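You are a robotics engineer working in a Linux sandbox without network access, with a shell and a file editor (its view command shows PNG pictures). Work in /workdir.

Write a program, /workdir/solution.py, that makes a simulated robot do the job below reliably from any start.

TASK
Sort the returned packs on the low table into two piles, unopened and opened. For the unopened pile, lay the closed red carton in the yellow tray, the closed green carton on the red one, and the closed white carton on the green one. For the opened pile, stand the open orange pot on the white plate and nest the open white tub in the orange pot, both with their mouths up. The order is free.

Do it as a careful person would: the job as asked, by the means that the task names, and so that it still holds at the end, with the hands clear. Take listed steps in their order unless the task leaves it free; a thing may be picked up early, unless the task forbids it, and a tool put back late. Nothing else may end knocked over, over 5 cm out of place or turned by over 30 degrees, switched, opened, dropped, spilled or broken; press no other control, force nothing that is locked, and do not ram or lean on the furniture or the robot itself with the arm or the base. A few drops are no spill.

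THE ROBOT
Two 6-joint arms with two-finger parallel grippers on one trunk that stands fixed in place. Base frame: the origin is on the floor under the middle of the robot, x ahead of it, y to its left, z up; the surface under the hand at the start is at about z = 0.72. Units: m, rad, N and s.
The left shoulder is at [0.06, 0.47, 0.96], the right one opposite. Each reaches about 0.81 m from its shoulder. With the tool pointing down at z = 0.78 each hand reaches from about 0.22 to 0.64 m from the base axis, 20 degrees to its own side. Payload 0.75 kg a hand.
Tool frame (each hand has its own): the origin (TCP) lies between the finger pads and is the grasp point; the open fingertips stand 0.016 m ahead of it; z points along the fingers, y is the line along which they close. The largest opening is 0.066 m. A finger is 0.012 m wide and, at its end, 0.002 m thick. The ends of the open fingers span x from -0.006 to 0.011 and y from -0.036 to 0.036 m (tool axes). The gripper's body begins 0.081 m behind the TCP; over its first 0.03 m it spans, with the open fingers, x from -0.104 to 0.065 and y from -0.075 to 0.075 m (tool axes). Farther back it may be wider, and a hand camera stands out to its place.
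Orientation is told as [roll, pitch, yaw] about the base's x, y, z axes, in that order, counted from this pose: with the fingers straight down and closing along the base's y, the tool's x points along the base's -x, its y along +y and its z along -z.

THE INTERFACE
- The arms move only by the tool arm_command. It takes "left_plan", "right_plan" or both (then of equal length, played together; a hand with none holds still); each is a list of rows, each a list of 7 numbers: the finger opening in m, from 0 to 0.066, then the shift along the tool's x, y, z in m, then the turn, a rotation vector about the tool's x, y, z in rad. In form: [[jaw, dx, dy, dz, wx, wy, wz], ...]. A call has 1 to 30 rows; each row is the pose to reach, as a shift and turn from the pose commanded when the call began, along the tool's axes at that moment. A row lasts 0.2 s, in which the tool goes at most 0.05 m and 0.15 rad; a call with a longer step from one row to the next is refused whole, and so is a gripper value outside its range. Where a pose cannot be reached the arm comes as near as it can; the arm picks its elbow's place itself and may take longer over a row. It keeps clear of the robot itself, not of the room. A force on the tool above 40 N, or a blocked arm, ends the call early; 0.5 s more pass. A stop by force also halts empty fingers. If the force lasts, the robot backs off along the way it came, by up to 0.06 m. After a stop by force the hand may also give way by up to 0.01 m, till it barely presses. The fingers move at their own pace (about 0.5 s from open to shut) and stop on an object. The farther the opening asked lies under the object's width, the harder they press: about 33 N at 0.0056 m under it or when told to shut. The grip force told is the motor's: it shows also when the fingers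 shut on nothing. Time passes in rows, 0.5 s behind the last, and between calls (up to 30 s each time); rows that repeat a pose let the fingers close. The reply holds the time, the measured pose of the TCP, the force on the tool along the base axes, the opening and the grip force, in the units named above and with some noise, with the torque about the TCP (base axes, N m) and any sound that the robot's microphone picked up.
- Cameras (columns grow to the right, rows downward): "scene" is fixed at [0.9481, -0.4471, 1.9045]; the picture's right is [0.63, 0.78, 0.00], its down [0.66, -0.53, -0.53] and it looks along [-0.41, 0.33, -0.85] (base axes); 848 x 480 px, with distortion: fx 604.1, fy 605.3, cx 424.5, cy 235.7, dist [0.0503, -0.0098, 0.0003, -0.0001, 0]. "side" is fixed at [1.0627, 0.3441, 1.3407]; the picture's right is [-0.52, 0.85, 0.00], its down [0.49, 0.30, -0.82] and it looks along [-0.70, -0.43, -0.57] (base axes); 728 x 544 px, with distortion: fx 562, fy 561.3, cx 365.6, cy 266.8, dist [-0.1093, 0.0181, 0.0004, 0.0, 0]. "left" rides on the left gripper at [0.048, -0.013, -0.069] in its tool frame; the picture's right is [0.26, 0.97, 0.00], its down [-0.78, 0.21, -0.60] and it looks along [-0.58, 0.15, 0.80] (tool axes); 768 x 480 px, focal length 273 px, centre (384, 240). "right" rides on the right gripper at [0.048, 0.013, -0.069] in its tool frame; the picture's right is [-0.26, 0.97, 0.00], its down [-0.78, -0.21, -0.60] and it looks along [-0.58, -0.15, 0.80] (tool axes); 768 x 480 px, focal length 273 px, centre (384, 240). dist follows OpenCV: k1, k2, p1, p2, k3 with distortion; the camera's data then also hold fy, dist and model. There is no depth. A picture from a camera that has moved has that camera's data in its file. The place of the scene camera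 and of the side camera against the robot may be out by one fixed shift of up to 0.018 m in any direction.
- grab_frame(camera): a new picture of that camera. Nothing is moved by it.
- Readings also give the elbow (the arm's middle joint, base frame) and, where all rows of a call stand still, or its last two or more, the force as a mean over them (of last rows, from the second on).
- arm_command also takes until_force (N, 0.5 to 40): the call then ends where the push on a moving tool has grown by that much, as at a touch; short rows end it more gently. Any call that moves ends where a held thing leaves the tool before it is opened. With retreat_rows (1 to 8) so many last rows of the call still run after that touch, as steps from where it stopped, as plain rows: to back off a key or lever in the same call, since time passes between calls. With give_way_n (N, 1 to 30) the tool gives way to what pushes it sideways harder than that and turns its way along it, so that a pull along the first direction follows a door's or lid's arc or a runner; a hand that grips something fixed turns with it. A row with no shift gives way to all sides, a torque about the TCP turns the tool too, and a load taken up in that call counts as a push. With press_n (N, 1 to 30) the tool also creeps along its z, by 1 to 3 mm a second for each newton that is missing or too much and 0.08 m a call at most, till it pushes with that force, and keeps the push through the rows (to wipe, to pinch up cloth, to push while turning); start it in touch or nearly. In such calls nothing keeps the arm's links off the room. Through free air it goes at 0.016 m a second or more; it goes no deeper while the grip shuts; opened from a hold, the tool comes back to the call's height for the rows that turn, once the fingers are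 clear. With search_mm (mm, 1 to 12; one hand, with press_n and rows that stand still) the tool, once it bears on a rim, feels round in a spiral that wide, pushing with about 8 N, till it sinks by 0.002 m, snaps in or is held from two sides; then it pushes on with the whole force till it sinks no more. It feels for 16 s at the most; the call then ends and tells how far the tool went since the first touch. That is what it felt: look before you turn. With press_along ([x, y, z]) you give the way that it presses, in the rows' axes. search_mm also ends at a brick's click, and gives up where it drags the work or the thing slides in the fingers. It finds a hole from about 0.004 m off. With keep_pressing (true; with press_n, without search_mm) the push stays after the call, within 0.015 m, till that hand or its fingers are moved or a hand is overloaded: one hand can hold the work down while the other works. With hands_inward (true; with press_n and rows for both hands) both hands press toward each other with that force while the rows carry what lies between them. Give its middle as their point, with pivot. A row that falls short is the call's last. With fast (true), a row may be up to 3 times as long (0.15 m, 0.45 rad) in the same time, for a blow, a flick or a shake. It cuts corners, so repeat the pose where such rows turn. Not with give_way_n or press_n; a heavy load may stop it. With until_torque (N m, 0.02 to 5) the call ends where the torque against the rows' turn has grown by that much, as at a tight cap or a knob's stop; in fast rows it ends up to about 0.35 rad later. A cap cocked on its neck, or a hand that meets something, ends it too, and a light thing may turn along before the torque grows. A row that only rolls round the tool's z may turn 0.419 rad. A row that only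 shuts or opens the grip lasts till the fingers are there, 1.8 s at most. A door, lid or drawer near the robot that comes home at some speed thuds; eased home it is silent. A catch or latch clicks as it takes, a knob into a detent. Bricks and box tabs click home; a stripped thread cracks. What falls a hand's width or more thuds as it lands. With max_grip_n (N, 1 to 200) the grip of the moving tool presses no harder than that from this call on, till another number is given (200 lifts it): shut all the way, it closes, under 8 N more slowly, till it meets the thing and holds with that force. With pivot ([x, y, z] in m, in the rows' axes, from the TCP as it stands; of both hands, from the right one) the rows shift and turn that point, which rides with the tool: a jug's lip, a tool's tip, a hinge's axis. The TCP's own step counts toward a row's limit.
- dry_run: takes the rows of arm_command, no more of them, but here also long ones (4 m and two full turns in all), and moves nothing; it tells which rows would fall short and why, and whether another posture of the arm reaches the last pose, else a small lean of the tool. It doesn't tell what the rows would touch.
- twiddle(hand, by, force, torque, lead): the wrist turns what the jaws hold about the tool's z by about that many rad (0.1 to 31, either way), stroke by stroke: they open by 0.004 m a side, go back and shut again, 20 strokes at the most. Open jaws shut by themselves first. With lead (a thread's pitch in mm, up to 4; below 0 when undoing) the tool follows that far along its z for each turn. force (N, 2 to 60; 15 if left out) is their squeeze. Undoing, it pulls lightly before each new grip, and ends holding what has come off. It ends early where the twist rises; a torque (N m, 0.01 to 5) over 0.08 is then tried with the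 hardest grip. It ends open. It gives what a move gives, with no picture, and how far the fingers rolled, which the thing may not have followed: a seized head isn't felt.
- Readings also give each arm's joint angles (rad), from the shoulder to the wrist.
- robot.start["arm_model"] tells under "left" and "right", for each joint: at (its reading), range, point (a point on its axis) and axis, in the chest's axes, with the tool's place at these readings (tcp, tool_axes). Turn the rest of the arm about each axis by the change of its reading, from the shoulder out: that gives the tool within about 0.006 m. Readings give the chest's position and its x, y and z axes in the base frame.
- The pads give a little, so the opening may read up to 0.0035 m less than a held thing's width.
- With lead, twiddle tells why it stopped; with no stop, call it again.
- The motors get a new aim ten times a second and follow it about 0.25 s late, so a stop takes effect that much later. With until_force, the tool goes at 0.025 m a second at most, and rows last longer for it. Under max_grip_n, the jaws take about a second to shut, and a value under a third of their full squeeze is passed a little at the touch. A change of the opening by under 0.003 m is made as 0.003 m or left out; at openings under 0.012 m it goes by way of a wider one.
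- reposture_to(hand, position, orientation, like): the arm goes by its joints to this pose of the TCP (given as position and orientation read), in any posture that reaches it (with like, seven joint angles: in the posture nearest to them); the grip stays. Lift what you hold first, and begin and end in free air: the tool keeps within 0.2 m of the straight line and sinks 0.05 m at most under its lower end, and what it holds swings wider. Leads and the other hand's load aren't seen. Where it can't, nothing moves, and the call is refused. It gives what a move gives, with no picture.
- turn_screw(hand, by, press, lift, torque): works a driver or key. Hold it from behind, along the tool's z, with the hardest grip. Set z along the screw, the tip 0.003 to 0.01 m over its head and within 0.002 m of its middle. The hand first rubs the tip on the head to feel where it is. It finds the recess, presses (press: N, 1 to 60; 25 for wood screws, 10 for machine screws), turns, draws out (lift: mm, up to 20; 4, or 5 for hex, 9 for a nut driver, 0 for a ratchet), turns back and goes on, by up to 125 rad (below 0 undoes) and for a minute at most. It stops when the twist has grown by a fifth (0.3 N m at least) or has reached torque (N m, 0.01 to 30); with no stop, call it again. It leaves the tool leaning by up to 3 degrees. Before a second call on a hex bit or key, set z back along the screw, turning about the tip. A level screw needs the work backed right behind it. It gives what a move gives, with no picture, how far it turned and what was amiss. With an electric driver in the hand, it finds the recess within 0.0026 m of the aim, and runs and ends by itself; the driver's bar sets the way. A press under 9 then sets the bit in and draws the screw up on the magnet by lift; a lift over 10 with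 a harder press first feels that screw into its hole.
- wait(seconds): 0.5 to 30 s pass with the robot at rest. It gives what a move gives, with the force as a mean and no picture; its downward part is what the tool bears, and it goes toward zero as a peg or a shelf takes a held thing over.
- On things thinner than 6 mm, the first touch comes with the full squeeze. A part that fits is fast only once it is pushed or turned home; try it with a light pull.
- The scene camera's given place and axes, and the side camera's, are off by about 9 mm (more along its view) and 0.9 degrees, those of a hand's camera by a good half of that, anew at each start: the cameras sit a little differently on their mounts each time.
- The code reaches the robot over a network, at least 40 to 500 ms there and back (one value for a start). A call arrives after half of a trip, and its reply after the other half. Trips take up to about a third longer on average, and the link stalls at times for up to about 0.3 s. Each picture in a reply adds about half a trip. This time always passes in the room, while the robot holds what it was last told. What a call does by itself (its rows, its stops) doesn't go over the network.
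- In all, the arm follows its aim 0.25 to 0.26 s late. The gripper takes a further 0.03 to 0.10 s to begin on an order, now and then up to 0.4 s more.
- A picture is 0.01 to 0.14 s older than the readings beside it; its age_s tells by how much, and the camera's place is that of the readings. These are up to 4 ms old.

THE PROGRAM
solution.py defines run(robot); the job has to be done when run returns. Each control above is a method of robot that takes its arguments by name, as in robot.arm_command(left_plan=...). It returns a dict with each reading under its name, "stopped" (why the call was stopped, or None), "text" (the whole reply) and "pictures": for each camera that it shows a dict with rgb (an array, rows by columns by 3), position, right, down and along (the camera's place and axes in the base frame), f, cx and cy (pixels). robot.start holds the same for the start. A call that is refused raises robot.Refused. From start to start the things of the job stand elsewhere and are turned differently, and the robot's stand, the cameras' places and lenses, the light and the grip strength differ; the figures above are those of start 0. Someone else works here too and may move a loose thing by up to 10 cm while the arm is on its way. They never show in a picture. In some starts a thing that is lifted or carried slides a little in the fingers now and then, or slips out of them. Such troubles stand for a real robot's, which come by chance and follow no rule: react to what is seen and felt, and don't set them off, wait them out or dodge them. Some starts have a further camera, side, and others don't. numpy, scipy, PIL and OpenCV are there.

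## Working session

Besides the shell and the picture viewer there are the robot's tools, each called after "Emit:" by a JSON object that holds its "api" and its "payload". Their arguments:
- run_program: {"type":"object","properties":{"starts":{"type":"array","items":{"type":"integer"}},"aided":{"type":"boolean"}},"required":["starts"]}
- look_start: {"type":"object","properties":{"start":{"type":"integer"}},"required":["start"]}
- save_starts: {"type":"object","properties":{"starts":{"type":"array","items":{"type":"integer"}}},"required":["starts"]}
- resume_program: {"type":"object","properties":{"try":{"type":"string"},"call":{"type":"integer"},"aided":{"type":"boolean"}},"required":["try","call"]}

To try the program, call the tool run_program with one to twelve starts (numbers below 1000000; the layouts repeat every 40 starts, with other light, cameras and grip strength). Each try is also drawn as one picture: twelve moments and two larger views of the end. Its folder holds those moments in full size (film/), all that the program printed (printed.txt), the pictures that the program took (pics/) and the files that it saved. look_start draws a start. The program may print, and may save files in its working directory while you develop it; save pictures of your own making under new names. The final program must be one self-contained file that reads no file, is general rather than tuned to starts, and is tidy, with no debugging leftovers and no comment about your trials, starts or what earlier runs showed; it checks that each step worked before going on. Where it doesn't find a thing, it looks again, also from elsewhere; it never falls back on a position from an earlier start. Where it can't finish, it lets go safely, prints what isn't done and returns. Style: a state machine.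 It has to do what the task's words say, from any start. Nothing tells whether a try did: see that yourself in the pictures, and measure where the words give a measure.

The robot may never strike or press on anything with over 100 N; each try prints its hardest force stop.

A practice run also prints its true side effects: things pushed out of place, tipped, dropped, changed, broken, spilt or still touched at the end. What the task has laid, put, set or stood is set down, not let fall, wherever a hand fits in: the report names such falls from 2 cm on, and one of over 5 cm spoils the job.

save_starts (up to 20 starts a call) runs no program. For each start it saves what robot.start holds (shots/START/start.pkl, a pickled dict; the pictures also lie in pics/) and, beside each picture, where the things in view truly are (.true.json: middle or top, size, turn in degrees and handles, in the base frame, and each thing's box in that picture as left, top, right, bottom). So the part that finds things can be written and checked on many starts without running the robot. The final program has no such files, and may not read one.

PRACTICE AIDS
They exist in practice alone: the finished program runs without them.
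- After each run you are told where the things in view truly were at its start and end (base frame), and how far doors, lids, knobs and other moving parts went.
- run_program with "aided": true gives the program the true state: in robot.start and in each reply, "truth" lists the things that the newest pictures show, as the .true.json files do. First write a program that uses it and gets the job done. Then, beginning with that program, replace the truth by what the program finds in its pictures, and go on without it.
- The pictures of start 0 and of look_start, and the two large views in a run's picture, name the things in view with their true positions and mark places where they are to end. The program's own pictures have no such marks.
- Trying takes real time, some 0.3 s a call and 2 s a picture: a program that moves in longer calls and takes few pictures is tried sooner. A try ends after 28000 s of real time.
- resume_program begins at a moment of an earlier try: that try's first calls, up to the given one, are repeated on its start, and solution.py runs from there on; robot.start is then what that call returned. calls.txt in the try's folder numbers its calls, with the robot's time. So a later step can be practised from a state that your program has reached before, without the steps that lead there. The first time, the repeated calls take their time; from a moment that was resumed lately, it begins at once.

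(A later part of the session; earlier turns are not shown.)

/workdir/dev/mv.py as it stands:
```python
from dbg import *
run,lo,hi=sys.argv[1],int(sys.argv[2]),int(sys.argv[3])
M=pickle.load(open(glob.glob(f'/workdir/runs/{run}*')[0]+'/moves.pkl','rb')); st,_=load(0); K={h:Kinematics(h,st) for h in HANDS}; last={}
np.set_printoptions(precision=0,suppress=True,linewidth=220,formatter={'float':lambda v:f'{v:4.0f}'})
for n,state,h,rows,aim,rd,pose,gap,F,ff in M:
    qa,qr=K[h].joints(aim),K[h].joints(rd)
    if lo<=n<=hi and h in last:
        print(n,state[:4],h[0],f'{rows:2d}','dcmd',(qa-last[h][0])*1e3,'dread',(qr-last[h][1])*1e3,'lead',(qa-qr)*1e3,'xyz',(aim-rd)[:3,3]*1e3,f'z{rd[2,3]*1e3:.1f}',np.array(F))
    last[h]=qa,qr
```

```bash
cd /workdir/dev; grep -h END ../runs/011*/log.txt | cut -c1-200; awk '/MOVE green/{f=1} f' ../runs/011_start122/log.txt | grep -v "drill\|jaw \|settle" | sed -E 's/(pla|pot|tub)\*? [0-9.]+\/[0-9.]+(\[[^]]*\])?//g; s/\(real [0-9]+\) err.*//' | cut -c1-170 | head -120
```

```text
[299 465s] END pot/plate [-3.2  3.8  7.9] tub/pot [ 0.4 -0.7  3.1] red/tray [29.2 -5.2  4.6] green/red [-0.6 -1.6 30.6] white/green [-0.7 -0.6 40.6]
[337 474s] END pot/plate [4.  1.5 8. ] tub/pot [-0.4  1.3  3.3] red/tray [-3.6  0.9  4.2] green/red [ 85.4 168.1  -2.6] white/green [  3.1 -36.5   0.1]
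[294 415s] END pot/plate [ 0.3 -1.   8.9] tub/pot [-0.  -0.2  1.5] red/tray [36.4  4.   4.8] green/red [-1.6 -2.8 30.4] white/green [-0.5  0.3 40.4]
[280 452s] END pot/plate [-0.9 -8.3  8.1] tub/pot [0.1 0.5 2.6] red/tray [24.9  2.2  3.8] green/red [-1.8  0.2 30.8] white/green [ 1.6 -1.4 40.9]
[1073 1854s] END pot/plate [ 4.2 -1.1  8.3] tub/pot [1.5 0.9 2.5] red/tray [-23.7  -5.9   4.4] green/red [-1.3 -1.9 30.5] white/green [-0.4  0.8 40.5]
[477 736s] END pot/plate [-2.4  3.7  7.9] tub/pot [0.4 0.2 3. ] red/tray [-35.1   8.9   4.1] green/red [ 0.2 -0.8 29.7] white/green [ 0.3  1.3 40.5]
[311 554s] END pot/plate [-3.7 -5.3  7.7] tub/pot [1.5 0.6 3.4] red/tray [-6.8  6.9  3.7] green/red [-3.1  0.6 29.7] white/green [ 4.5 -5.1 40. ]
[328 480s] END pot/plate [10.7 -2.7  8.8] tub/pot [-0.1 -0.1  2.1] red/tray [30.6 -3.7  4. ] green/red [ 1.8 -2.2 30.7] white/green [-1.  -0.1 40.2]
[291 468s] END pot/plate [ 3.2 -0.9  7.8] tub/pot [-0.4  1.   3.4] red/tray [21.6 11.3  4.4] green/red [-2.5  2.4 30.4] white/green [ 1.6  0.4 40.5]
[440 709s] END pot/plate [4.5 2.5 8.5] tub/pot [ 0.1 -0.8  2.3] red/tray [-10.5  -1.3   4.4] green/red [ 0.2 -1.1 30.5] white/green [ 2.5 -0.7 40.8]
[408 662s] END pot/plate [3.9 1.7 8. ] tub/pot [-0.8 -0.4  3.2] red/tray [-28.    4.2   3.3] green/red [-2.4 -1.5 30.4] white/green [ 1.6 -0.6 40.3]
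[339 479s] END pot/plate [ 2.3 -5.4  7.3] tub/pot [-0.5 -1.2  2.7] red/tray [ 12.8 -18.    4.3] green/red [ 4.6  0.5 30.8] white/green [-1.2  1.  41.4]
[185 246s] APPROACH 
[189 261s]   #58 left: tra 0.73/0.4[-4,-5,0] gre 0.90/1.0[-2,-2,-1] whi 0.86/0.9[-3,-3,0] red 0.15/0.4[-2,-4,-1]
[191 263s]   #59 left: gre 0.97/1.0[-2,-1,-1] whi 0.97/0.5[-4,-2,0]
[193 266s]   #60 left: gre 0.96/1.0[-2,-1,-1]
[193 266s] GRASP 
[202 275s]   feel short 0.0 left [-0.1 -0.3  0.1  0.1  0.  -0.5]
[203 275s]   #61 left: gre 0.94/0.9[-2,-1,-1]
[204 278s] LIFT 
[206 280s]   via [603.9  65.1 770.8] off [-1.3  0.8 -1.8]
[207 280s]   #62 left: gre* 0.94/0.7[0,-1,0]
[207 280s]   held 0.94 gap 0.0487 vs plan [ 0.5  0.6 -0.7 -0.5 -0.5 -0.4] tilt 0.8
[207 280s] CARRY 
[208 280s]   #63 left: gre* 0.92/0.7[-1,-2,1]
[209 280s]   #64 scene: tra 0.78/0.9[-3,-6,0]    red 0.78/1.0[-3,-3,-1] gre* 0.76/0.6[-3,0,0]
[210 280s]   #65 left: gre* 0.93/0.7[-2,0,1]
[211 283s]   via [573.1  71.5 776. ] off [3.  1.1 0.4]
[211 283s] ALIGN 
[212 283s]   #66 left: whi 0.91/0.2[-3,-2,0] gre* 0.95/0.7[0,0,3]
[212 283s]   held 0.95 gap 0.0487 vs plan [ 0.6  0.6 -0.7 -0.1 -0.3 -0.6] tilt 0.2
[212 283s] SET_DOWN 
[222 296s]   feel short 4.2 left [-2.1  2.8 -4.2  1.   0.9  0.6]
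[222 296s] RELEASE 
[227 302s]   #67 left: tra 0.85/0.2[-2,-6,0] whi 0.78/0.6[-2,-1,0] gre 0.98/1.0[-1,1,0]
[227 302s] REVIEW 
[229 306s]   #68 scene: tra 0.79/1.0[-2,-6,0]  whi 0.92/1.0[-2,-2,0]   red 0.81/1.0[-3,-3,-1] gre 0.76/1.0[-2,0,0]
[230 306s]   #69 side: tra 0.89/1.0[-3,-5,0]  whi 0.87/1.0[-2,-1,0]  red 0.83/1.0[-2,-3,-1] gre 0.82/1.0[-3,-1,0]
[231 306s]   #70 left: tra 0.68/0.3[-3,-5,0]  whi 0.91/1.0[-2,-1,0]   gre 0.87/1.0[-3,-1,-1]
[232 306s]   #71 right: tra 0.91/0.7[-3,-5,0]  whi 0.86/1.0[-2,-1,0] red 0.75/1.0[-2,-3,-1] gre 0.85/0.9[-3,-1,-1]
[232 306s] CHOOSE 
[232 306s] APPROACH 
[235 318s]   #72 left: tra 0.82/0.6[-2,-4,0] whi 0.87/0.9[-2,-1,0] red 0.67/0.6[-2,-3,-1] gre 0.94/1.0[-2,0,-1]
[237 320s]   #73 left: tra 0.86/0.4[-2,-4,0] whi 0.89/0.6[-2,-1,0] red 0.54/0.3[-1,-3,-1] gre 0.98/1.0[-1,0,-1]
[239 323s]   #74 left: whi 0.84/0.4[-2,-1,0] gre 0.96/1.0[-1,0,-1]
[239 323s] GRASP 
[247 332s]   feel short 0.4 left [-0.7  0.5 -1.2 -0.  -0.   0.1]
[248 332s]   #75 left: whi 0.99/0.2[-2,-1,0] gre 0.94/0.9[-1,1,-1]
[249 335s] LIFT 
[251 337s]   via [575.3  67.2 772.1] off [-0.8  0.1 -1.5]
[252 337s]   #76 left: whi 0.86/0.2[-2,-1,0] gre* 0.95/0.8[0,0,0]
[252 337s]   held 0.95 gap 0.0506 vs plan [ 0.1  0.1 -0.7  0.5 -0.5 -0.9] tilt 0.4
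[252 337s] CARRY 
[253 337s]   #77 left: whi 0.76/0.2[-2,-1,0] gre* 0.95/0.8[0,0,0]
[254 337s]   #78 scene: tra 0.81/0.8[-1,-4,0]    red 0.79/1.0[-2,-3,-1] gre* 0.79/0.5[-1,0,1]
[255 344s]   via [573.8  67.9 843. ] off [ 1.2 -0.7 -0. ]
[256 347s] REPLY ['left_position: [0.4854, -0.0363, 0.8439]', 'left_ft_force: [4.4, -5.3, 0.4]', 'right_position: [0.3383, -0.3845, 1.1274]', 'right_ft_force: [0.5, 0.1, 
[256 347s] TROUBLE Trouble('the left arm stopped: stopped in row 10 (left hand): the held thing left the tool; the commanded pose is now the measured one')
[256 347s] RECOVER 
[256 347s]   LOSE green
[258 351s] REVIEW 
[260 355s]   #79 scene: tra 0.78/1.0[0,-3,0]  whi 0.23/1.0[27,14,10]   red 0.78/1.0[-1,-2,-1]
[261 355s]   #80 side: tra 0.77/1.0[-1,-3,0]  whi 0.24/1.0[27,14,10]  red 0.82/1.0[0,-2,-1]
[262 355s]   #81 left: tra 0.80/0.3[-1,-3,0]  whi 0.13/1.0[27,14,10]  
[263 355s]   #82 right: tra 0.84/0.7[-2,-3,0]  whi 0.20/1.0[27,14,10] red 0.77/1.0[0,-2,-1]
[263 355s]   LOSE white
[263 355s]   find green None
[263 355s]   find white (0.89, array([467.5, -10.8, 720. ]), 0.04)
[263 355s]   #83 scene: tra 0.70/1.0[-1,-4,0]    red 0.81/0.9[0,-2,-1] whi 0.87/1.0[-3,-2,0]
[263 355s]   #84 side: tra 0.82/1.0[-2,-3,0]   red 0.83/1.0[0,-2,-1] whi 0.80/1.0[-2,-2,0]
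[263 355s]   #85 left: tra 0.78/0.3[-2,-4,0]    whi 0.80/1.0[-1,-1,0]
[263 355s]   #86 right: tra 0.85/0.7[-2,-4,0]  red 0.77/1.0[0,-2,-1] whi 0.81/1.0[-1,-1,0]
[263 355s]   find green (0.57, array([420.8, -80.9, 720. ]), 0.05)
[263 355s]   #87 scene: tra 0.73/0.8[-2,-4,0]    red 0.80/0.9[0,-2,-1] whi 0.85/1.0[-2,-1,0] gre 0.45/0.8[-2,-20,,0]
[263 355s]   #88 side: tra 0.85/1.0[-2,-4,0]   red 0.83/1.0[0,-2,-1] whi 0.83/0.9[-2,-1,0] gre 0.57/0.8[-2,-21,,0]
[263 355s]   #89 left: tra 0.99/0.1[-2,-3,0]    whi 0.82/1.0[-1,-1,0] gre 0.41/0.8[-2,-21,,0]
[263 355s]   #90 right: tra 0.89/0.7[-2,-3,0]  red 0.77/1.0[0,-2,-1] whi 0.84/0.9[-1,-1,0] gre 0.49/0.8[-2,-21,,0]
[263 355s] CHOOSE 
[263 355s] APPROACH 
[267 379s]   #91 right: tra 0.25/0.3[-2,-4,0]   red 0.89/0.1[0,-3,-1] whi 0.87/0.5[-2,-1,0] gre 0.51/0.8[-2,-22,,0]
[269 381s]   #92 right: tra 0.00/0.1[-2,-4,0] whi 0.93/0.6[-1,-1,0] gre 0.38/0.9[-2,-22,,0]
[270 381s]   #93 scene: tra 0.73/0.7[-2,-4,-1]    red 0.81/0.8[0,-2,-1] whi 0.85/1.0[-2,-1,0] gre 0.44/0.8[-2,-22,,0]
[271 381s]   #94 side: tra 0.84/1.0[-2,-3,-1]    red 0.84/1.0[0,-2,-1] whi 0.79/0.8[-2,-2,0] gre 0.59/0.8[-2,-22,,0]
[273 386s]   #95 right: tra 0.00/0.0[-2,-3,-1] whi 0.94/0.5[-2,-1,0] gre 0.44/0.8[-2,-22,,0]
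[274 386s]   #96 scene: tra 0.77/0.6[-1,-3,-1]    red 0.71/0.5[0,-2,-1] whi 0.85/1.0[-2,-2,0] gre 0.45/0.8[-2,-22,,0]
[275 386s]   #97 side: tra 0.82/1.0[-2,-3,-1]    red 0.84/1.0[0,-2,-1] whi 0.82/0.7[-2,-2,0] gre 0.53/0.7[-2,-21,,0]
[276 386s]   #98 left:    whi 0.88/1.0[-2,-1,0] gre 0.48/0.6[-2,-21,,0]
[276 386s] GRASP 
[282 396s]   feel short 24.6 left [ -0.2  -0.4 -24.8  -0.5   0.2  -0.2]
[282 396s] TROUBLE Trouble('the fingers met something before the green carton')
[282 396s] RECOVER 
[283 398s] REVIEW 
[286 403s]   #99 scene: tra 0.74/0.8[-1,-3,-1]    red 0.81/0.9[0,-2,-1] whi 0.84/1.0[-2,-1,0] gre 0.44/0.8[-3,-21,,0]
[287 403s]   #100 side: tra 0.85/1.0[-2,-3,-1]   red 0.84/1.0[0,-2,-1] whi 0.83/0.9[-2,-1,0] gre 0.57/0.8[-3,-21,,0]
[288 403s]   #101 left: tra 0.75/0.1[-2,-3,-1]    whi 0.89/1.0[-1,-1,0] gre 0.45/0.7[-3,-21,,0]
[289 403s]   #102 right: tra 0.86/0.8[-3,-3,-1]  red 0.76/1.0[0,-2,-1] whi 0.82/0.9[-1,-1,0] gre 0.48/0.8[-3,-21,,0]
[289 403s] CHOOSE 
[289 403s] APPROACH 
[292 415s]   #103 right: tra 0.27/0.3[-3,-3,-1]   red 0.91/0.2[0,-2,-1] whi 0.90/0.6[-2,-1,0] gre 0.48/0.8[-2,-22,,0]
[294 417s]   #104 right: tra 0.00/0.1[-3,-3,-1]  whi 0.84/0.6[-2,-1,0] gre 0.44/0.8[-2,-22,,0]
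[295 417s]   #105 scene: tra 0.72/0.7[-2,-3,-1]    red 0.83/0.8[0,-2,-1] whi 0.85/1.0[-2,-1,0] gre 0.44/0.8[-3,-22,,0]
[296 417s]   #106 side: tra 0.83/1.0[-2,-3,-1]    red 0.83/1.0[0,-2,-1] whi 0.78/0.8[-2,-2,0] gre 0.57/0.8[-2,-22,,0]
[299 422s]   #107 right: whi 0.95/0.5[-2,-1,0] gre 0.50/0.9[-3,-22,,0]
[300 422s]   #108 scene: tra 0.77/0.6[-2,-3,-1]    red 0.68/0.5[0,-2,-1] whi 0.85/1.0[-2,-1,0] gre 0.45/0.7[-3,-22,,0]
[301 422s]   #109 side: tra 0.82/1.0[-2,-3,-1]    red 0.84/1.0[0,-2,-1] whi 0.81/0.6[-2,-1,0] gre 0.47/0.8[-3,-22,,0]
[302 422s]   #110 left:    whi 0.89/1.0[-2,-1,0] gre 0.42/0.7[-3,-22,,0]
[302 422s] GRASP 
[308 433s]   feel short 24.0 left [ -0.4  -0.8 -24.2  -0.4   0.2  -0.1]
[308 433s] TROUBLE Trouble('the fingers met something before the green carton')
[308 433s] RECOVER 
[309 435s] REVIEW 
[312 440s]   #111 scene: tra 0.73/0.8[-1,-3,-1]    red 0.80/0.9[0,-1,-1] whi 0.84/1.0[-2,-1,0] gre 0.44/0.8[-3,-23,,0]
[313 440s]   #112 side: tra 0.86/1.0[-2,-3,-1]   red 0.83/1.0[0,-2,-1] whi 0.82/0.9[-2,-1,0] gre 0.53/0.9[-3,-22,,0]
[314 440s]   #113 left: tra 0.74/0.1[-2,-3,-1]    whi 0.88/1.0[-2,-1,0] gre 0.47/0.7[-2,-22,,0]
[315 440s]   #114 right: tra 0.86/0.8[-3,-3,-1]  red 0.79/1.0[0,-1,-1] whi 0.86/0.9[-2,-1,0] gre 0.50/0.9[-3,-22,,0]
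[315 440s] CHOOSE 
[315 440s] APPROACH 
[319 454s]   #115 right: tra 0.28/0.3[-3,-3,-1]   red 0.94/0.2[0,-2,-1] whi 0.84/0.5[-2,-1,0] gre 0.51/0.9[-3,-22,,0]
[321 456s]   #116 right: tra 0.00/0.1[-3,-3,-1]  whi 0.88/0.7[-2,-1,0] gre 0.46/0.9[-2,-22,,0]
[322 456s]   #117 scene: tra 0.70/0.7[-2,-3,-1]    red 0.82/0.8[-1,-1,-1] whi 0.85/1.0[-2,-1,0] gre 0.44/0.8[-3,-22,,0]
[323 456s]   #118 side: tra 0.84/1.0[-2,-3,-1]    red 0.84/1.0[0,-2,-1] whi 0.81/0.8[-2,-2,0] gre 0.54/0.9[-3,-22,,0]
[324 456s]   #119 left:    whi 0.88/1.0[-2,-1,0] gre 0.44/0.7[-3,-22,,0]
[327 463s]   #120 right: tra 0.00/0.1[-2,-3,-1] whi 0.95/0.5[-2,-1,0] gre 0.37/1.0[-3,-22,,0]
[328 463s]   #121 scene: tra 0.77/0.6[-2,-3,-1]    red 0.70/0.5[0,-2,-1] whi 0.84/1.0[-2,-1,0] gre 0.45/0.7[-3,-22,,0]
[329 463s]   #122 side: tra 0.82/1.0[-2,-2,-1]    red 0.83/1.0[0,-2,-1] whi 0.78/0.7[-2,-1,0] gre 0.48/0.8[-3,-22,,0]
[330 463s]   #123 left:    whi 0.87/1.0[-2,-1,0] gre 0.42/0.6[-3,-22,,0]
[330 463s]   LOSE green
[330 463s] TROUBLE Trouble("the green carton isn't where it was")
[330 463s] RECOVER 
[331 469s] REVIEW 
[334 474s]   #124 scene: tra 0.70/1.0[-2,-2,-1]    red 0.81/0.9[-1,-1,-1] whi 0.85/1.0[-2,-1,0]
[335 474s]   #125 side: tra 0.84/1.0[-2,-2,-1]   red 0.83/1.0[0,-1,-1] whi 0.80/1.0[-2,-1,0]
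```

View /workdir/runs/011_start122/film.png

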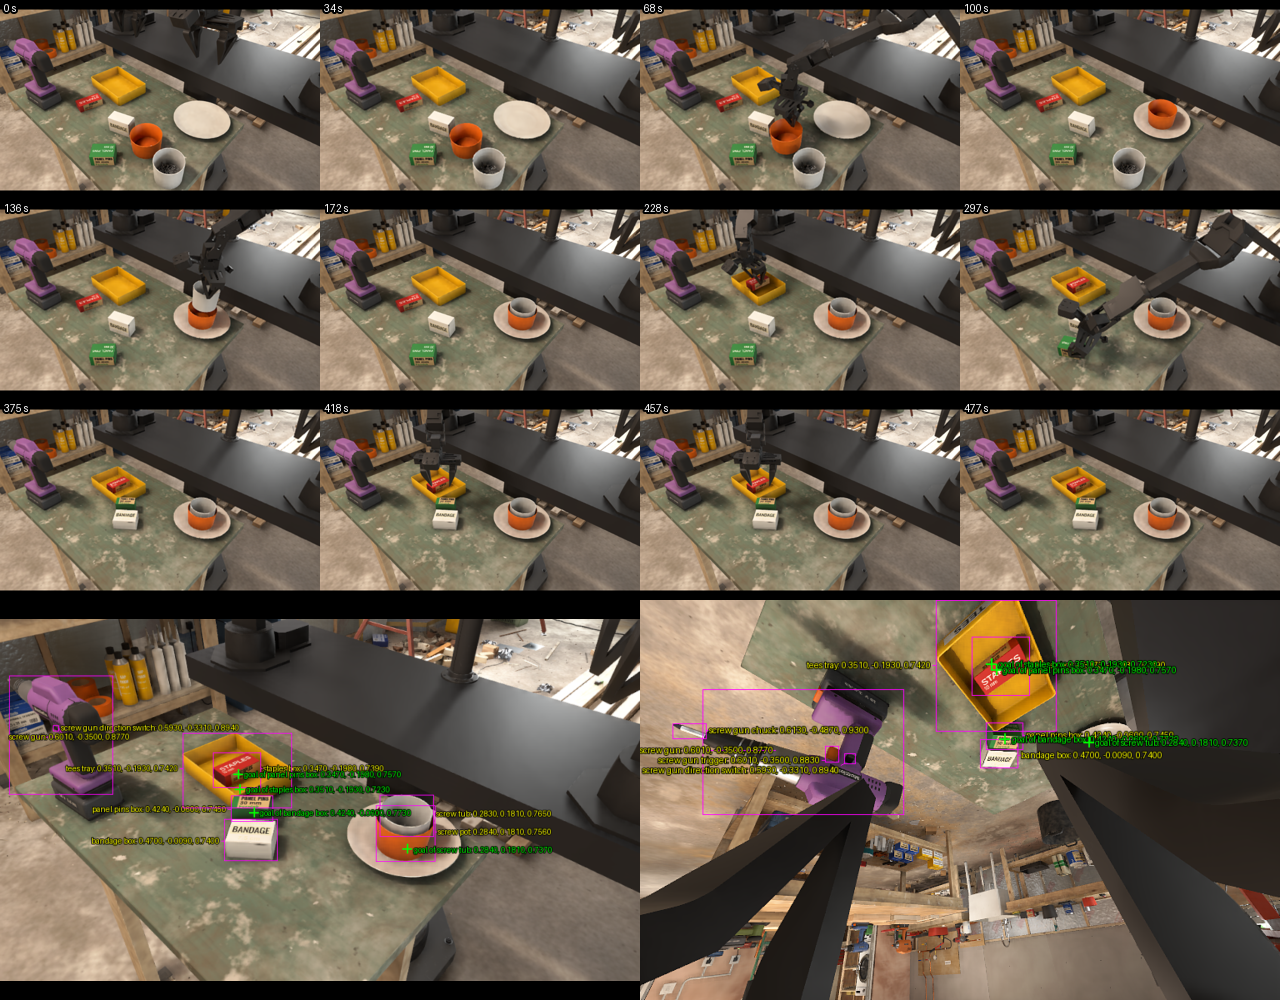

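```bash
cd /workdir/runs; grep "MOVE\|TROUBLE\|LOSE\|find " 011_start125/log.txt | cut -c1-150; echo; for s in 135 149 150; do grep "MOVE\|TROUBLE\|LOSE" 011_start$s/log.txt | cut -c1-130; echo; done
```

```text
[ 13 11s]   find tray (0.72, array([602.4,  36.9, 720. ]), 0.045)
[ 13 11s]   find pot (0.9, array([ 299.8, -115.4,  720. ]), 0.06)
[ 13 11s]   find red (0.86, array([327.6, 166.9, 720. ]), 0.03)
[ 13 11s]   find green (0.88, array([300.4,  11.1, 720. ]), 0.04)
[ 13 11s]   find plate (0.96, array([ 643.3, -237.8,  720. ]), 0.02)
[ 13 11s]   find tub (0.88, array([ 428.7, -193.8,  720. ]), 0.07)
[ 13 11s]   find white (0.93, array([448.9,  24.3, 720. ]), 0.06)
[ 22 39s]   MOVE pot->plate right lean 16 skew 0 at [-23.5  40.6  39. ] jaw 0.028 slant 0.0 price 0.2/0.2
[ 77 134s]   MOVE tub->pot right lean 20 skew 0 at [ 36.6 -21.1  62. ] jaw 0.028 slant 0.0 price 0.2/0.3
[137 211s]   MOVE red->None left lean 16 skew 7 at [-15.3   0.   19.2] jaw 0.066 slant 0.0 price 1.4/10.9
[181 298s]   MOVE green->None right lean 0 skew 0 at [ 0.  0. 24.] jaw 0.066 slant 0.0 price 0.1/7.0
[225 385s]   MOVE red->tray right lean 40 skew 0 at [ 0.  0. 18.] jaw 0.066 slant 0.0 price 1.0/6.1
[268 468s]   MOVE red->tray right lean 40 skew 0 at [ 0.  0. 18.] jaw 0.066 slant 0.0 price 0.9/6.1
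[310 555s]   MOVE red->tray right lean 40 skew 0 at [ 0.  0. 18.] jaw 0.066 slant 0.0 price 0.9/6.1
[353 641s]   MOVE red->tray right lean 40 skew 0 at [ 0.  0. 18.] jaw 0.066 slant 0.0 price 0.9/6.1
[397 730s]   MOVE red->tray right lean 40 skew 0 at [ 0.  0. 18.] jaw 0.066 slant 0.0 price 0.9/6.0
[441 815s]   MOVE red->tray right lean 40 skew 0 at [ 0.  0. 18.] jaw 0.066 slant 0.0 price 0.9/6.1
[485 902s]   MOVE red->tray right lean 40 skew 0 at [ 0.  0. 18.] jaw 0.066 slant 0.0 price 0.9/6.0
[529 989s]   MOVE red->tray right lean 40 skew 0 at [ 0.  0. 18.] jaw 0.066 slant 0.0 price 0.9/6.0
[574 1079s]   MOVE red->tray right lean 40 skew 0 at [ 0.  0. 18.] jaw 0.066 slant 0.0 price 0.9/6.0
[608 1148s]   MOVE red->tray right lean 40 skew 0 at [ 0.  0. 18.] jaw 0.066 slant 0.0 price 0.9/6.1
[651 1223s]   MOVE red->tray right lean 40 skew 0 at [ 0.  0. 18.] jaw 0.066 slant 0.0 price 0.9/6.1
[694 1300s]   MOVE red->tray right lean 40 skew 0 at [ 0.  0. 18.] jaw 0.066 slant 0.0 price 0.9/6.2
[745 1382s]   MOVE red->tray right lean 40 skew 0 at [ 0.  0. 18.] jaw 0.066 slant 0.0 price 1.1/6.3
[790 1464s] TROUBLE Trouble('the right arm stopped: stopped in row 3 (right hand): the force on the tool passed its limit at 40 N (the readings are fr
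[791 1466s] TROUBLE Trouble('the right arm stopped: stopped in row 4 (right hand): the force on the tool passed its limit at 40 N (the readings are fr
[797 1473s] TROUBLE Trouble('the right arm stopped: stopped in row 3 (right hand): the force on the tool passed its limit at 40 N (the readings are fr
[825 1507s]   LOSE tray
[825 1507s]   find tray (0.81, array([577.3,   6.6, 720. ]), 0.045)
[825 1507s]   MOVE red->tray right lean 30 skew 0 at [-15.3   0.   18. ] jaw 0.066 slant 0.0 price 1.1/4.3
[857 1564s] TROUBLE Trouble('the right arm stopped: stopped in row 2 (right hand): the force on the tool passed its limit at 40 N (the readings are fr
[895 1605s]   MOVE green->None right lean 0 skew 0 at [ 0.  0. 24.] jaw 0.066 slant 0.0 price 0.0/2.4
[939 1665s]   MOVE green->red right lean 35 skew 0 at [ 0.  0. 24.] jaw 0.066 slant 0.0 price 0.8/1.3
[992 1737s]   MOVE white->green right lean 40 skew 7 at [ 0.   0.  41.2] jaw 0.050 slant 0.0 price 3.3/3.5
[1018 1779s] TROUBLE Trouble('the right arm stopped: stopped in row 7 (right hand): the held thing left the tool; the commanded pose is now the measur
[1018 1779s]   LOSE white
[1026 1788s]   find white (0.89, array([476.5,  -5.8, 720. ]), 0.06)
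[1026 1788s]   MOVE white->green right lean 33 skew 14 at [-27.2   0.   42.4] jaw 0.050 slant 0.0 price 8.1/8.3

[ 22 40s]   MOVE pot->plate right lean 25 skew 0 at [46.9 -0.  39. ] jaw 0.028 slant 0.0 price 0.4/0.6
[ 74 107s]   MOVE tub->pot right lean 30 skew 0 at [ 21.1 -36.6  62. ] jaw 0.028 slant 0.0 price 0.4/0.8
[142 197s]   MOVE green->None right lean 10 skew 0 at [ 0.  0. 24.] jaw 0.066 slant 0.0 price 0.4/9.1
[154 236s]   LOSE green
[154 236s] TROUBLE Trouble("the green carton isn't where it was")
[160 245s]   MOVE green->None right lean 0 skew 0 at [ 0.  0. 24.] jaw 0.066 slant 0.0 price 0.0/8.7
[206 321s]   MOVE red->tray right lean 40 skew 0 at [-15.3   0.   18. ] jaw 0.066 slant 0.0 price 1.3/7.8
[236 380s] TROUBLE Trouble('the right arm stopped: stopped in row 3 (right hand): the force on the tool passed its limit at 40 N (
[243 388s] TROUBLE Trouble('the right arm stopped: stopped in row 3 (right hand): the force on the tool passed its limit at 40 N (
[247 388s]   LOSE tray
[276 432s]   LOSE tray
[276 432s]   MOVE red->tray left lean 30 skew 0 at [-15.3   0.   18. ] jaw 0.066 slant 0.0 price 1.1/6.4
[334 533s]   MOVE green->None right lean 0 skew 0 at [ 0.  0. 24.] jaw 0.066 slant 0.0 price 0.0/2.4
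[378 594s]   MOVE green->red left lean 35 skew 0 at [ 0.  0. 24.] jaw 0.066 slant 0.0 price 0.6/1.4
[431 670s]   MOVE white->green left lean 36 skew 7 at [ 0.   0.  41.2] jaw 0.062 slant 0.0 price 1.8/2.2

[ 22 33s]   MOVE pot->plate right lean 25 skew 0 at [-45.3 -12.1  39. ] jaw 0.028 slant 0.0 price 0.3/0.6
[ 70 100s]   MOVE tub->pot right lean 30 skew 0 at [ 21.1 -36.6  62. ] jaw 0.028 slant 0.0 price 0.4/0.7
[136 188s]   MOVE red->None left lean 25 skew 0 at [15.3  0.  18. ] jaw 0.066 slant 0.0 price 1.8/7.0
[183 269s]   MOVE red->tray left lean 35 skew 0 at [15.3 -0.  18. ] jaw 0.066 slant 0.0 price 1.2/4.8
[194 309s]   LOSE red
[194 309s] TROUBLE Trouble("the red carton isn't where it was")
[201 320s]   MOVE red->tray left lean 35 skew 0 at [15.3 -0.  18. ] jaw 0.066 slant 0.0 price 1.2/4.8
[258 412s]   MOVE green->None left lean 7 skew 7 at [ 0.   0.  25.2] jaw 0.066 slant 0.0 price 1.6/4.4
[303 502s]   MOVE green->red left lean 35 skew 0 at [11.9 -0.  24. ] jaw 0.066 slant 0.0 price 1.2/1.8
[354 574s]   MOVE white->None left lean 10 skew 0 at [ 0.  0. 40.] jaw 0.062 slant 0.0 price 0.4/2.8
[395 640s]   MOVE white->green left lean 40 skew 0 at [ 0. -0. 40.] jaw 0.062 slant 0.0 price 1.0/1.4

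[ 23 43s]   MOVE pot->plate right lean 16 skew 0 at [ 33.2 -33.2  39. ] jaw 0.028 slant 0.0 price 0.1/0.3
[ 78 119s]   MOVE tub->pot right lean 25 skew 0 at [ 40.8 -10.9  62. ] jaw 0.028 slant 0.0 price 0.4/0.5
[141 204s]   MOVE red->None left lean 10 skew 0 at [ 0.  0. 18.] jaw 0.066 slant 0.0 price 0.1/7.4
[185 294s]   MOVE red->tray left lean 30 skew 0 at [15.3 -0.  18. ] jaw 0.066 slant 0.0 price 1.1/6.4
[246 407s]   MOVE green->red left lean 30 skew 0 at [11.9 -0.  24. ] jaw 0.066 slant 0.0 price 1.6/2.2
[299 493s]   MOVE white->green left lean 26 skew 7 at [13.6 -0.  41.2] jaw 0.062 slant 0.0 price 2.5/3.5
[331 549s] TROUBLE Trouble('the left arm stopped: stopped in row 2 (left hand): the force on the tool passed its limit at 40 N (th
[361 589s]   MOVE white->green left lean 35 skew 0 at [ 0.  0. 40.] jaw 0.062 slant 0.0 price 0.7/1.0
```

```bash
cd /workdir/runs; f(){ awk -F'[][ ]+' -v a=$2 -v b=$3 '$2>=a && $2<=b' $1/log.txt | grep -v "drill\|jaw \|settle" | sed -E 's/(pla|pot|tub|gre|whi)\*? [0-9.]+\/[0-9.]+(\[[^]]*\])?//g; s/\(real [0-9]+\) err.*//' | cut -c1-150; }; f 011_start125 245 256; echo; f 011_start125 765 812; cd ../dev; python mv.py 011_start125 772 800
```

```text
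[245 442s]   via [381.9 100.5 765.8] off [-0.7 -1.  -1.7]
[246 442s]   #75 right: tra 0.90/0.2[1,-2,-1]  red* 0.88/0.7[0,-1,-1]
[246 442s]   held 0.88 gap 0.0440 vs plan [ 2.  -0.   0.4 -0.6  1.3 -0.2] tilt 0.8
[246 442s] CARRY 
[247 442s]   #76 right: tra 0.76/0.2[1,-2,-1]  red* 0.89/0.7[1,0,0]
[248 442s]   #77 scene: tra 0.83/0.7[1,-3,-1]      red* 0.81/0.8[0,-1,-1]
[249 442s]   #78 right: tra 0.95/0.1[1,-3,-1]  red* 0.89/0.7[1,-1,-1]
[250 446s]   via [380.  100.5 770.9] off [-1.6 -0.7 -2. ]
[250 446s] ALIGN 
[251 446s]   #79 right: tra 0.95/0.1[1,-3,-1]  red* 0.89/0.7[1,-1,-1]
[251 446s]   held 0.89 gap 0.0440 vs plan [ 2.1 -0.   0.3 -0.8  1.3 -0.3] tilt 0.3
[251 446s] SET_DOWN 

[765 1431s]   via [339.  103.  766.3] off [-2.  -0.7 -1.7]
[766 1431s]   #239 right: red* 0.90/0.7[1,0,1]
[766 1431s]   held 0.90 gap 0.0442 vs plan [ 1.3  0.8 -0.2 -0.5  0.8  0.8] tilt 0.9
[766 1431s] CARRY 
[767 1431s]   #240 right: red* 0.90/0.7[2,1,1]
[768 1431s]   #241 scene: tra 0.83/0.7[2,-2,-1]      red* 0.84/0.8[1,0,1]
[769 1440s]   via [431.5 125.2 824.3] off [ 0.7 -1.2  6.9]
[770 1442s]   via [556.   25.6 824.3] off [-2.3  2.9 -0.5]
[771 1442s]   #242 right: tra 0.80/0.3[2,-2,-1] red* 0.88/0.7[2,0,-1]
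[772 1444s]   via [600.4  -4.9 818.3] off [ 0.5 -1.5  0.9]
[772 1444s] ALIGN 
[773 1444s]   #243 right: tra 0.95/0.3[2,-2,-1] red* 0.90/0.7[2,0,-1]
[773 1444s]   held 0.90 gap 0.0442 vs plan [ 2.2 -0.2  2.7 -0.2  2.5 -0.9] tilt 1.9
[774 1444s]   #244 right: tra 0.96/0.3[2,-2,-1] red* 0.91/0.7[2,0,-1]
[774 1444s] SET_DOWN 
[790 1464s] REPLY ['left_position: [0.3363, 0.3866, 1.1226]', 'left_ft_force: [0.2, -0.4, 0.2]', 'right_position: [0.6004, -0.012, 0.7557]', 'right_ft
[790 1464s] TROUBLE Trouble('the right arm stopped: stopped in row 3 (right hand): the force on the tool passed its limit at 40 N (the readings are fr
[790 1464s] RECOVER 
[791 1466s] REPLY ['left_position: [0.3363, 0.3866, 1.1226]', 'left_ft_force: [0.0, -0.4, -0.6]', 'right_position: [0.5967, -0.0153, 0.7561]', 'right_
[791 1466s] TROUBLE Trouble('the right arm stopped: stopped in row 4 (right hand): the force on the tool passed its limit at 40 N (the readings are fr
[791 1466s] RECOVER 
[792 1466s]   #245 scene: tra 0.84/0.7[2,-2,-1]      red* 0.84/0.9[1,-2,0]
[793 1466s]   #246 side: tra 0.86/0.9[2,-2,-1]      red* 0.78/0.6[1,-3,0]
[794 1466s]   #247 left: tra 0.65/0.8[2,-2,-1]     red* 0.80/0.6[0,-4,-3]
[795 1466s]   #248 right: tra 0.55/0.3[2,-2,-1] red* 0.85/0.7[1,-2,0]
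[795 1466s] CARRY 
[796 1466s]   #249 right: tra 0.57/0.3[2,-2,-1] red* 0.85/0.7[1,-2,0]
[797 1473s] REPLY ['left_position: [0.3363, 0.3866, 1.1226]', 'left_ft_force: [-0.4, -0.3, -0.3]', 'right_position: [0.5931, -0.0165, 0.7583]', 'right
[797 1473s] TROUBLE Trouble('the right arm stopped: stopped in row 3 (right hand): the force on the tool passed its limit at 40 N (the readings are fr
[797 1473s] RECOVER 
[798 1473s]   #250 scene: tra 0.84/0.7[2,-2,-1]      red* 0.88/1.0[1,-3,0]
[799 1473s]   #251 side: tra 0.85/0.9[2,-2,-1]     red* 0.76/0.6[1,-2,0]
[800 1473s]   #252 left: tra 0.67/0.8[2,-2,-1]     red* 0.80/0.6[1,-2,0]
[801 1473s]   #253 right: tra 0.59/0.3[2,-2,-1] red* 0.89/0.6[2,-2,0]
[801 1473s] CARRY 
[803 1481s]   via [555.5 -43.2 822.4] off [-1.5  0.2 -1.6]
[804 1484s]   via [ 415.6 -109.   779.5] off [2.5 1.6 5. ]
[805 1484s]   #254 right:      red* 0.73/0.7[1,-3,-1]
[806 1486s]   via [419.8 -99.6 773.5] off [ 0.6  0.1 -0.4]
[806 1486s] ALIGN 
[807 1486s]   #255 right:     red* 0.92/0.7[1,-3,-1]
[807 1486s]   held 0.92 gap 0.0442 vs plan [ 3.2  0.1  3.4 -0.9  7.6 -0.4] tilt 5.1
[809 1488s]   #256 right:     red* 0.95/0.7[1,-2,-1]
[809 1488s]   held 0.95 gap 0.0442 vs plan [ 3.1  0.3  3.3 -1.2  7.9 -0.2] tilt 0.3
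[809 1488s] SET_DOWN 
772 carr r  4 dcmd [ -90   64 -117   86   63 -154] dread [ -94   59 -109   94   57 -159] lead [  -1   -2   -6    4   -7   -7] xyz [   2    1    5] z821.4 [ -28  -22    1]
775 set_ r  3 dcmd [   9   37  -77  -30   74   57] dread [   5   45  -90  -28   80   48] lead [   3   -9    7    1  -13    3] xyz [   0    3    5] z817.1 [ -28  -25    1]
776 set_ r  2 dcmd [  -0   -0   23    8  -16    3] dread [   4    4   13   -7  -13   19] lead [  -2  -13   17   15  -16  -13] xyz [   0    1    4] z810.6 [  -5   -5    2]
777 set_ r  2 dcmd [  -8    2   -1   10   -4  -20] dread [  -7    1    2   21   -7  -27] lead [  -3  -12   14    4  -13   -6] xyz [   2   -1    5] z810.0 [   9    8    1]
778 set_ r  2 dcmd [   7    7  -14  -16   -4   16] dread [  -0   -1    3   -9   -8    4] lead [   3   -4   -3   -3   -8    6] xyz [   1    3    5] z810.5 [ -21  -19    3]
779 set_ r  4 dcmd [   3   15   -5   -3   -2    9] dread [   6   15  -14  -17    1   22] lead [   0   -4    6   11  -12   -7] xyz [  -0    2    2] z805.5 [  -6   -4    2]
780 set_ r  3 dcmd [  -7    7   21   17  -10  -16] dread [  -5   10   15   26   -9  -20] lead [  -2   -8   12    2  -13   -4] xyz [   1   -1    2] z793.5 [ -15  -11    4]
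781 set_ r  2 dcmd [   6    4  -19  -17   -7   12] dread [   3    4   -9  -21   -4    9] lead [   1   -8    3    6  -16   -1] xyz [   1    3    6] z794.9 [ -25  -23    3]
782 set_ r  3 dcmd [  -1    7   14   11   -9   -1] dread [   1    7    9   13  -17    1] lead [  -0   -8    7    3   -9   -3] xyz [   0    1    4] z788.4 [   9    8    0]
783 set_ r  2 dcmd [  -1    7  -21  -10    1   -1] dread [   0    4  -11  -18   -0    8] lead [  -1   -4   -3   11   -7  -12] xyz [   2    2    5] z790.2 [ -28  -24    3]
784 set_ r  3 dcmd [  -1   11    0   16   -4  -13] dread [  -0   12   -8   18    0  -17] lead [  -3   -4    5    9  -12   -7] xyz [   2    0    3] z785.0 [ -14  -12    4]
785 set_ r  3 dcmd [  -1    7   18  -11  -10   13] dread [  -1    2   26   -4  -20    4] lead [  -3    1   -3    2   -2    2] xyz [   2   -1    0] z775.8 [   2    2    2]
786 set_ r  2 dcmd [   0   13  -34   -3   11    5] dread [  -0   16  -27    0   10    3] lead [  -2   -1  -10   -1   -1    3] xyz [   3    1    5] z774.4 [ -29  -24    4]
787 set_ r  2 dcmd [   1    6   14   -4  -17    2] dread [   0    9    0  -12   -4   13] lead [  -2   -5    4    8  -14   -8] xyz [   2    1    3] z768.4 [ -10   -9    3]
788 set_ r  2 dcmd [   0    5   -1   12  -12  -15] dread [   0    9   -1   11  -12  -12] lead [  -2   -8    4    8  -14  -10] xyz [   2    2    6] z764.1 [ -27  -22    7]
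789 set_ r  2 dcmd [   0    5  -16   -8   -5    6] dread [  -1    9  -27   -2    1   -5] lead [  -1  -13   15    2  -19    1] xyz [   2    1    6] z768.4 [ -28  -24    4]
```

```bash
cd /workdir/dev; cat t8.py; cat common.py dbg.py | head -70
```

```text
# offline planner test on true layouts
from dbg import *
import time
class Fake:
    def __init__(s,st): s.start=st
    def grab_frame(s,camera): return {'pictures':s.start['pictures']}
def setup(s,rng=None):
    st,th=load(s); P=tposes(th); rb=Fake(st); arms={h:Arm(rb,h) for h in HANDS}; m=Map(rb,arms)
    for t in P.values(): m.put(t,LOOSE)
    m.drill=drill_parts(upright(*th['gun']['xy'],.72,np.radians(th['gun']['yaw'])))
    for h in HANDS: arms[h].reading=make_pose((.29,SIDE[h]*.44,1.12),turn([0,0,-SIDE[h]*.7])@TOOL_DOWN)
    return m,Planner(m)
def sim(m,pl):
    out=''
    for pile in PILES:
        for base,name in zip(pile,pile[1:]):
            for k in range(3):
                t=time.time(); mv=pl.options(name,base); x=None
                for c in mv[:10]:
                    if pl.routable(c): x=c; break
                    out+='!'
                if x is None: out+=f' {name}:FAIL({len(mv)})'; return out
                k=x.take; th=m.things[k.name]
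                lean=np.degrees(np.arccos(-k.grip[2,2])); roll=0 if th.shape.is_round else np.degrees(abs(k.grip[2,1])); off=0 if th.shape.is_round else abs(apply(k.grip,GRIP_POINT)[0])*1e3
                out+=f" {k.name[:3]}{'' if x.base else '>T'}:{k.arm.hand[0]}{lean:.0f}"+(f'r{roll:.0f}' if roll>1 else '')+(f'o{off:.0f}' if off>1 else '')+('s' if k.slant else '')+f"/{x.price:.1f}"+(f'({time.time()-t:.0f}s)' if time.time()-t>9 else '')
                tool=levelled(th.pose)@k.stance; pl.disregarded=k.name; a=lifted(tool,LIFT)
                w=pl.route(k.arm,a,lifted(x.seat@k.grip,DROP_IN[x.base]),thickness(th.shape),load_balls(th.at(inverse(k.grip)))); pl.disregarded=None
                if 0: out+='['+' '.join('%.0f@%.0f'%(apart(p,q)*100,((q@inverse(k.grip))[2,3]-.72)*100) for p,q in zip([a]+w,w))+']'
                m.put(th.at(x.seat),SET_DOWN)
                if x.base: break
    return out
if __name__=='__main__':
    for s in eval(sys.argv[1]):
        print(s,sim(*setup(s)),flush=True)
import json,pickle,glob,os,sys
import numpy as np
NAMES={'staples box':'red','panel pins box':'green','bandage box':'white','screw pot':'pot','screw tub':'tub','side plate':'plate','tees tray':'tray','screw gun':'gun','battery pack':'bat'}
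def load(s):
    st=pickle.load(open(f'/workdir/shots/{s}/start.pkl','rb'))
    th={}
    for f in glob.glob(f'/workdir/shots/{s}/pics/*.true.json'):
        for t in json.load(open(f))['things']:
            n=NAMES.get(t['name'],t['name'])
            if 'top' in t and n in th: continue
            th[n]=dict(t,xy=np.array(t.get('centre',t.get('top'))[:2]))
    return st,th
from common import *
from sol import *
np.set_printoptions(precision=1,suppress=True,linewidth=220)
R0=np.diag([-1.,1,-1])
def rpose(r,h): return make_pose(r[h+'_position'],Rotation.from_euler('xyz',r[h+'_orientation']).as_matrix()@R0)
def tposes(th): return {n:Thing(n,SHAPES[n],upright(*th[n]['xy'],0.72,np.radians(th[n]['yaw']+(90 if n=='tray' else 0)))) for n in SHAPES if n in th}
def draw(view,poses,text='',k=1):
    im=(255*(view.rgb[:,:,::-1]/255)**0.75).astype(np.uint8).copy(); c=view.clear()<.5; im[c,0]=np.minimum(255,im[c,0].astype(int)+40)
    im=cv2.resize(im,None,fx=k,fy=k,interpolation=cv2.INTER_CUBIC)
    for n in poses:
        o=outline_of(view,n,poses)
        for u,kd in zip(o.pixels,o.kinds): cv2.circle(im,tuple((((u+.5)*k-.5)*16).astype(int)),16,[(255,0,255),(255,255,0),(255,0,0)][kd],-1,cv2.LINE_AA,4)
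    cv2.putText(im,text,(5,im.shape[0]-8),0,0.7,(0,255,255),2); return im
def mont(ims,cols,w,out='/tmp/a.jpg'):
    ims=[cv2.resize(i,(w,w*5//8),interpolation=cv2.INTER_AREA) for i in ims]
    while len(ims)%cols: ims.append(ims[0]*0)
    cv2.imwrite(out,np.vstack([np.hstack(ims[i:i+cols]) for i in range(0,len(ims),cols)]))
def mmdeg(d): return np.r_[d[:3]*1e3,np.degrees(d[3:])]
```

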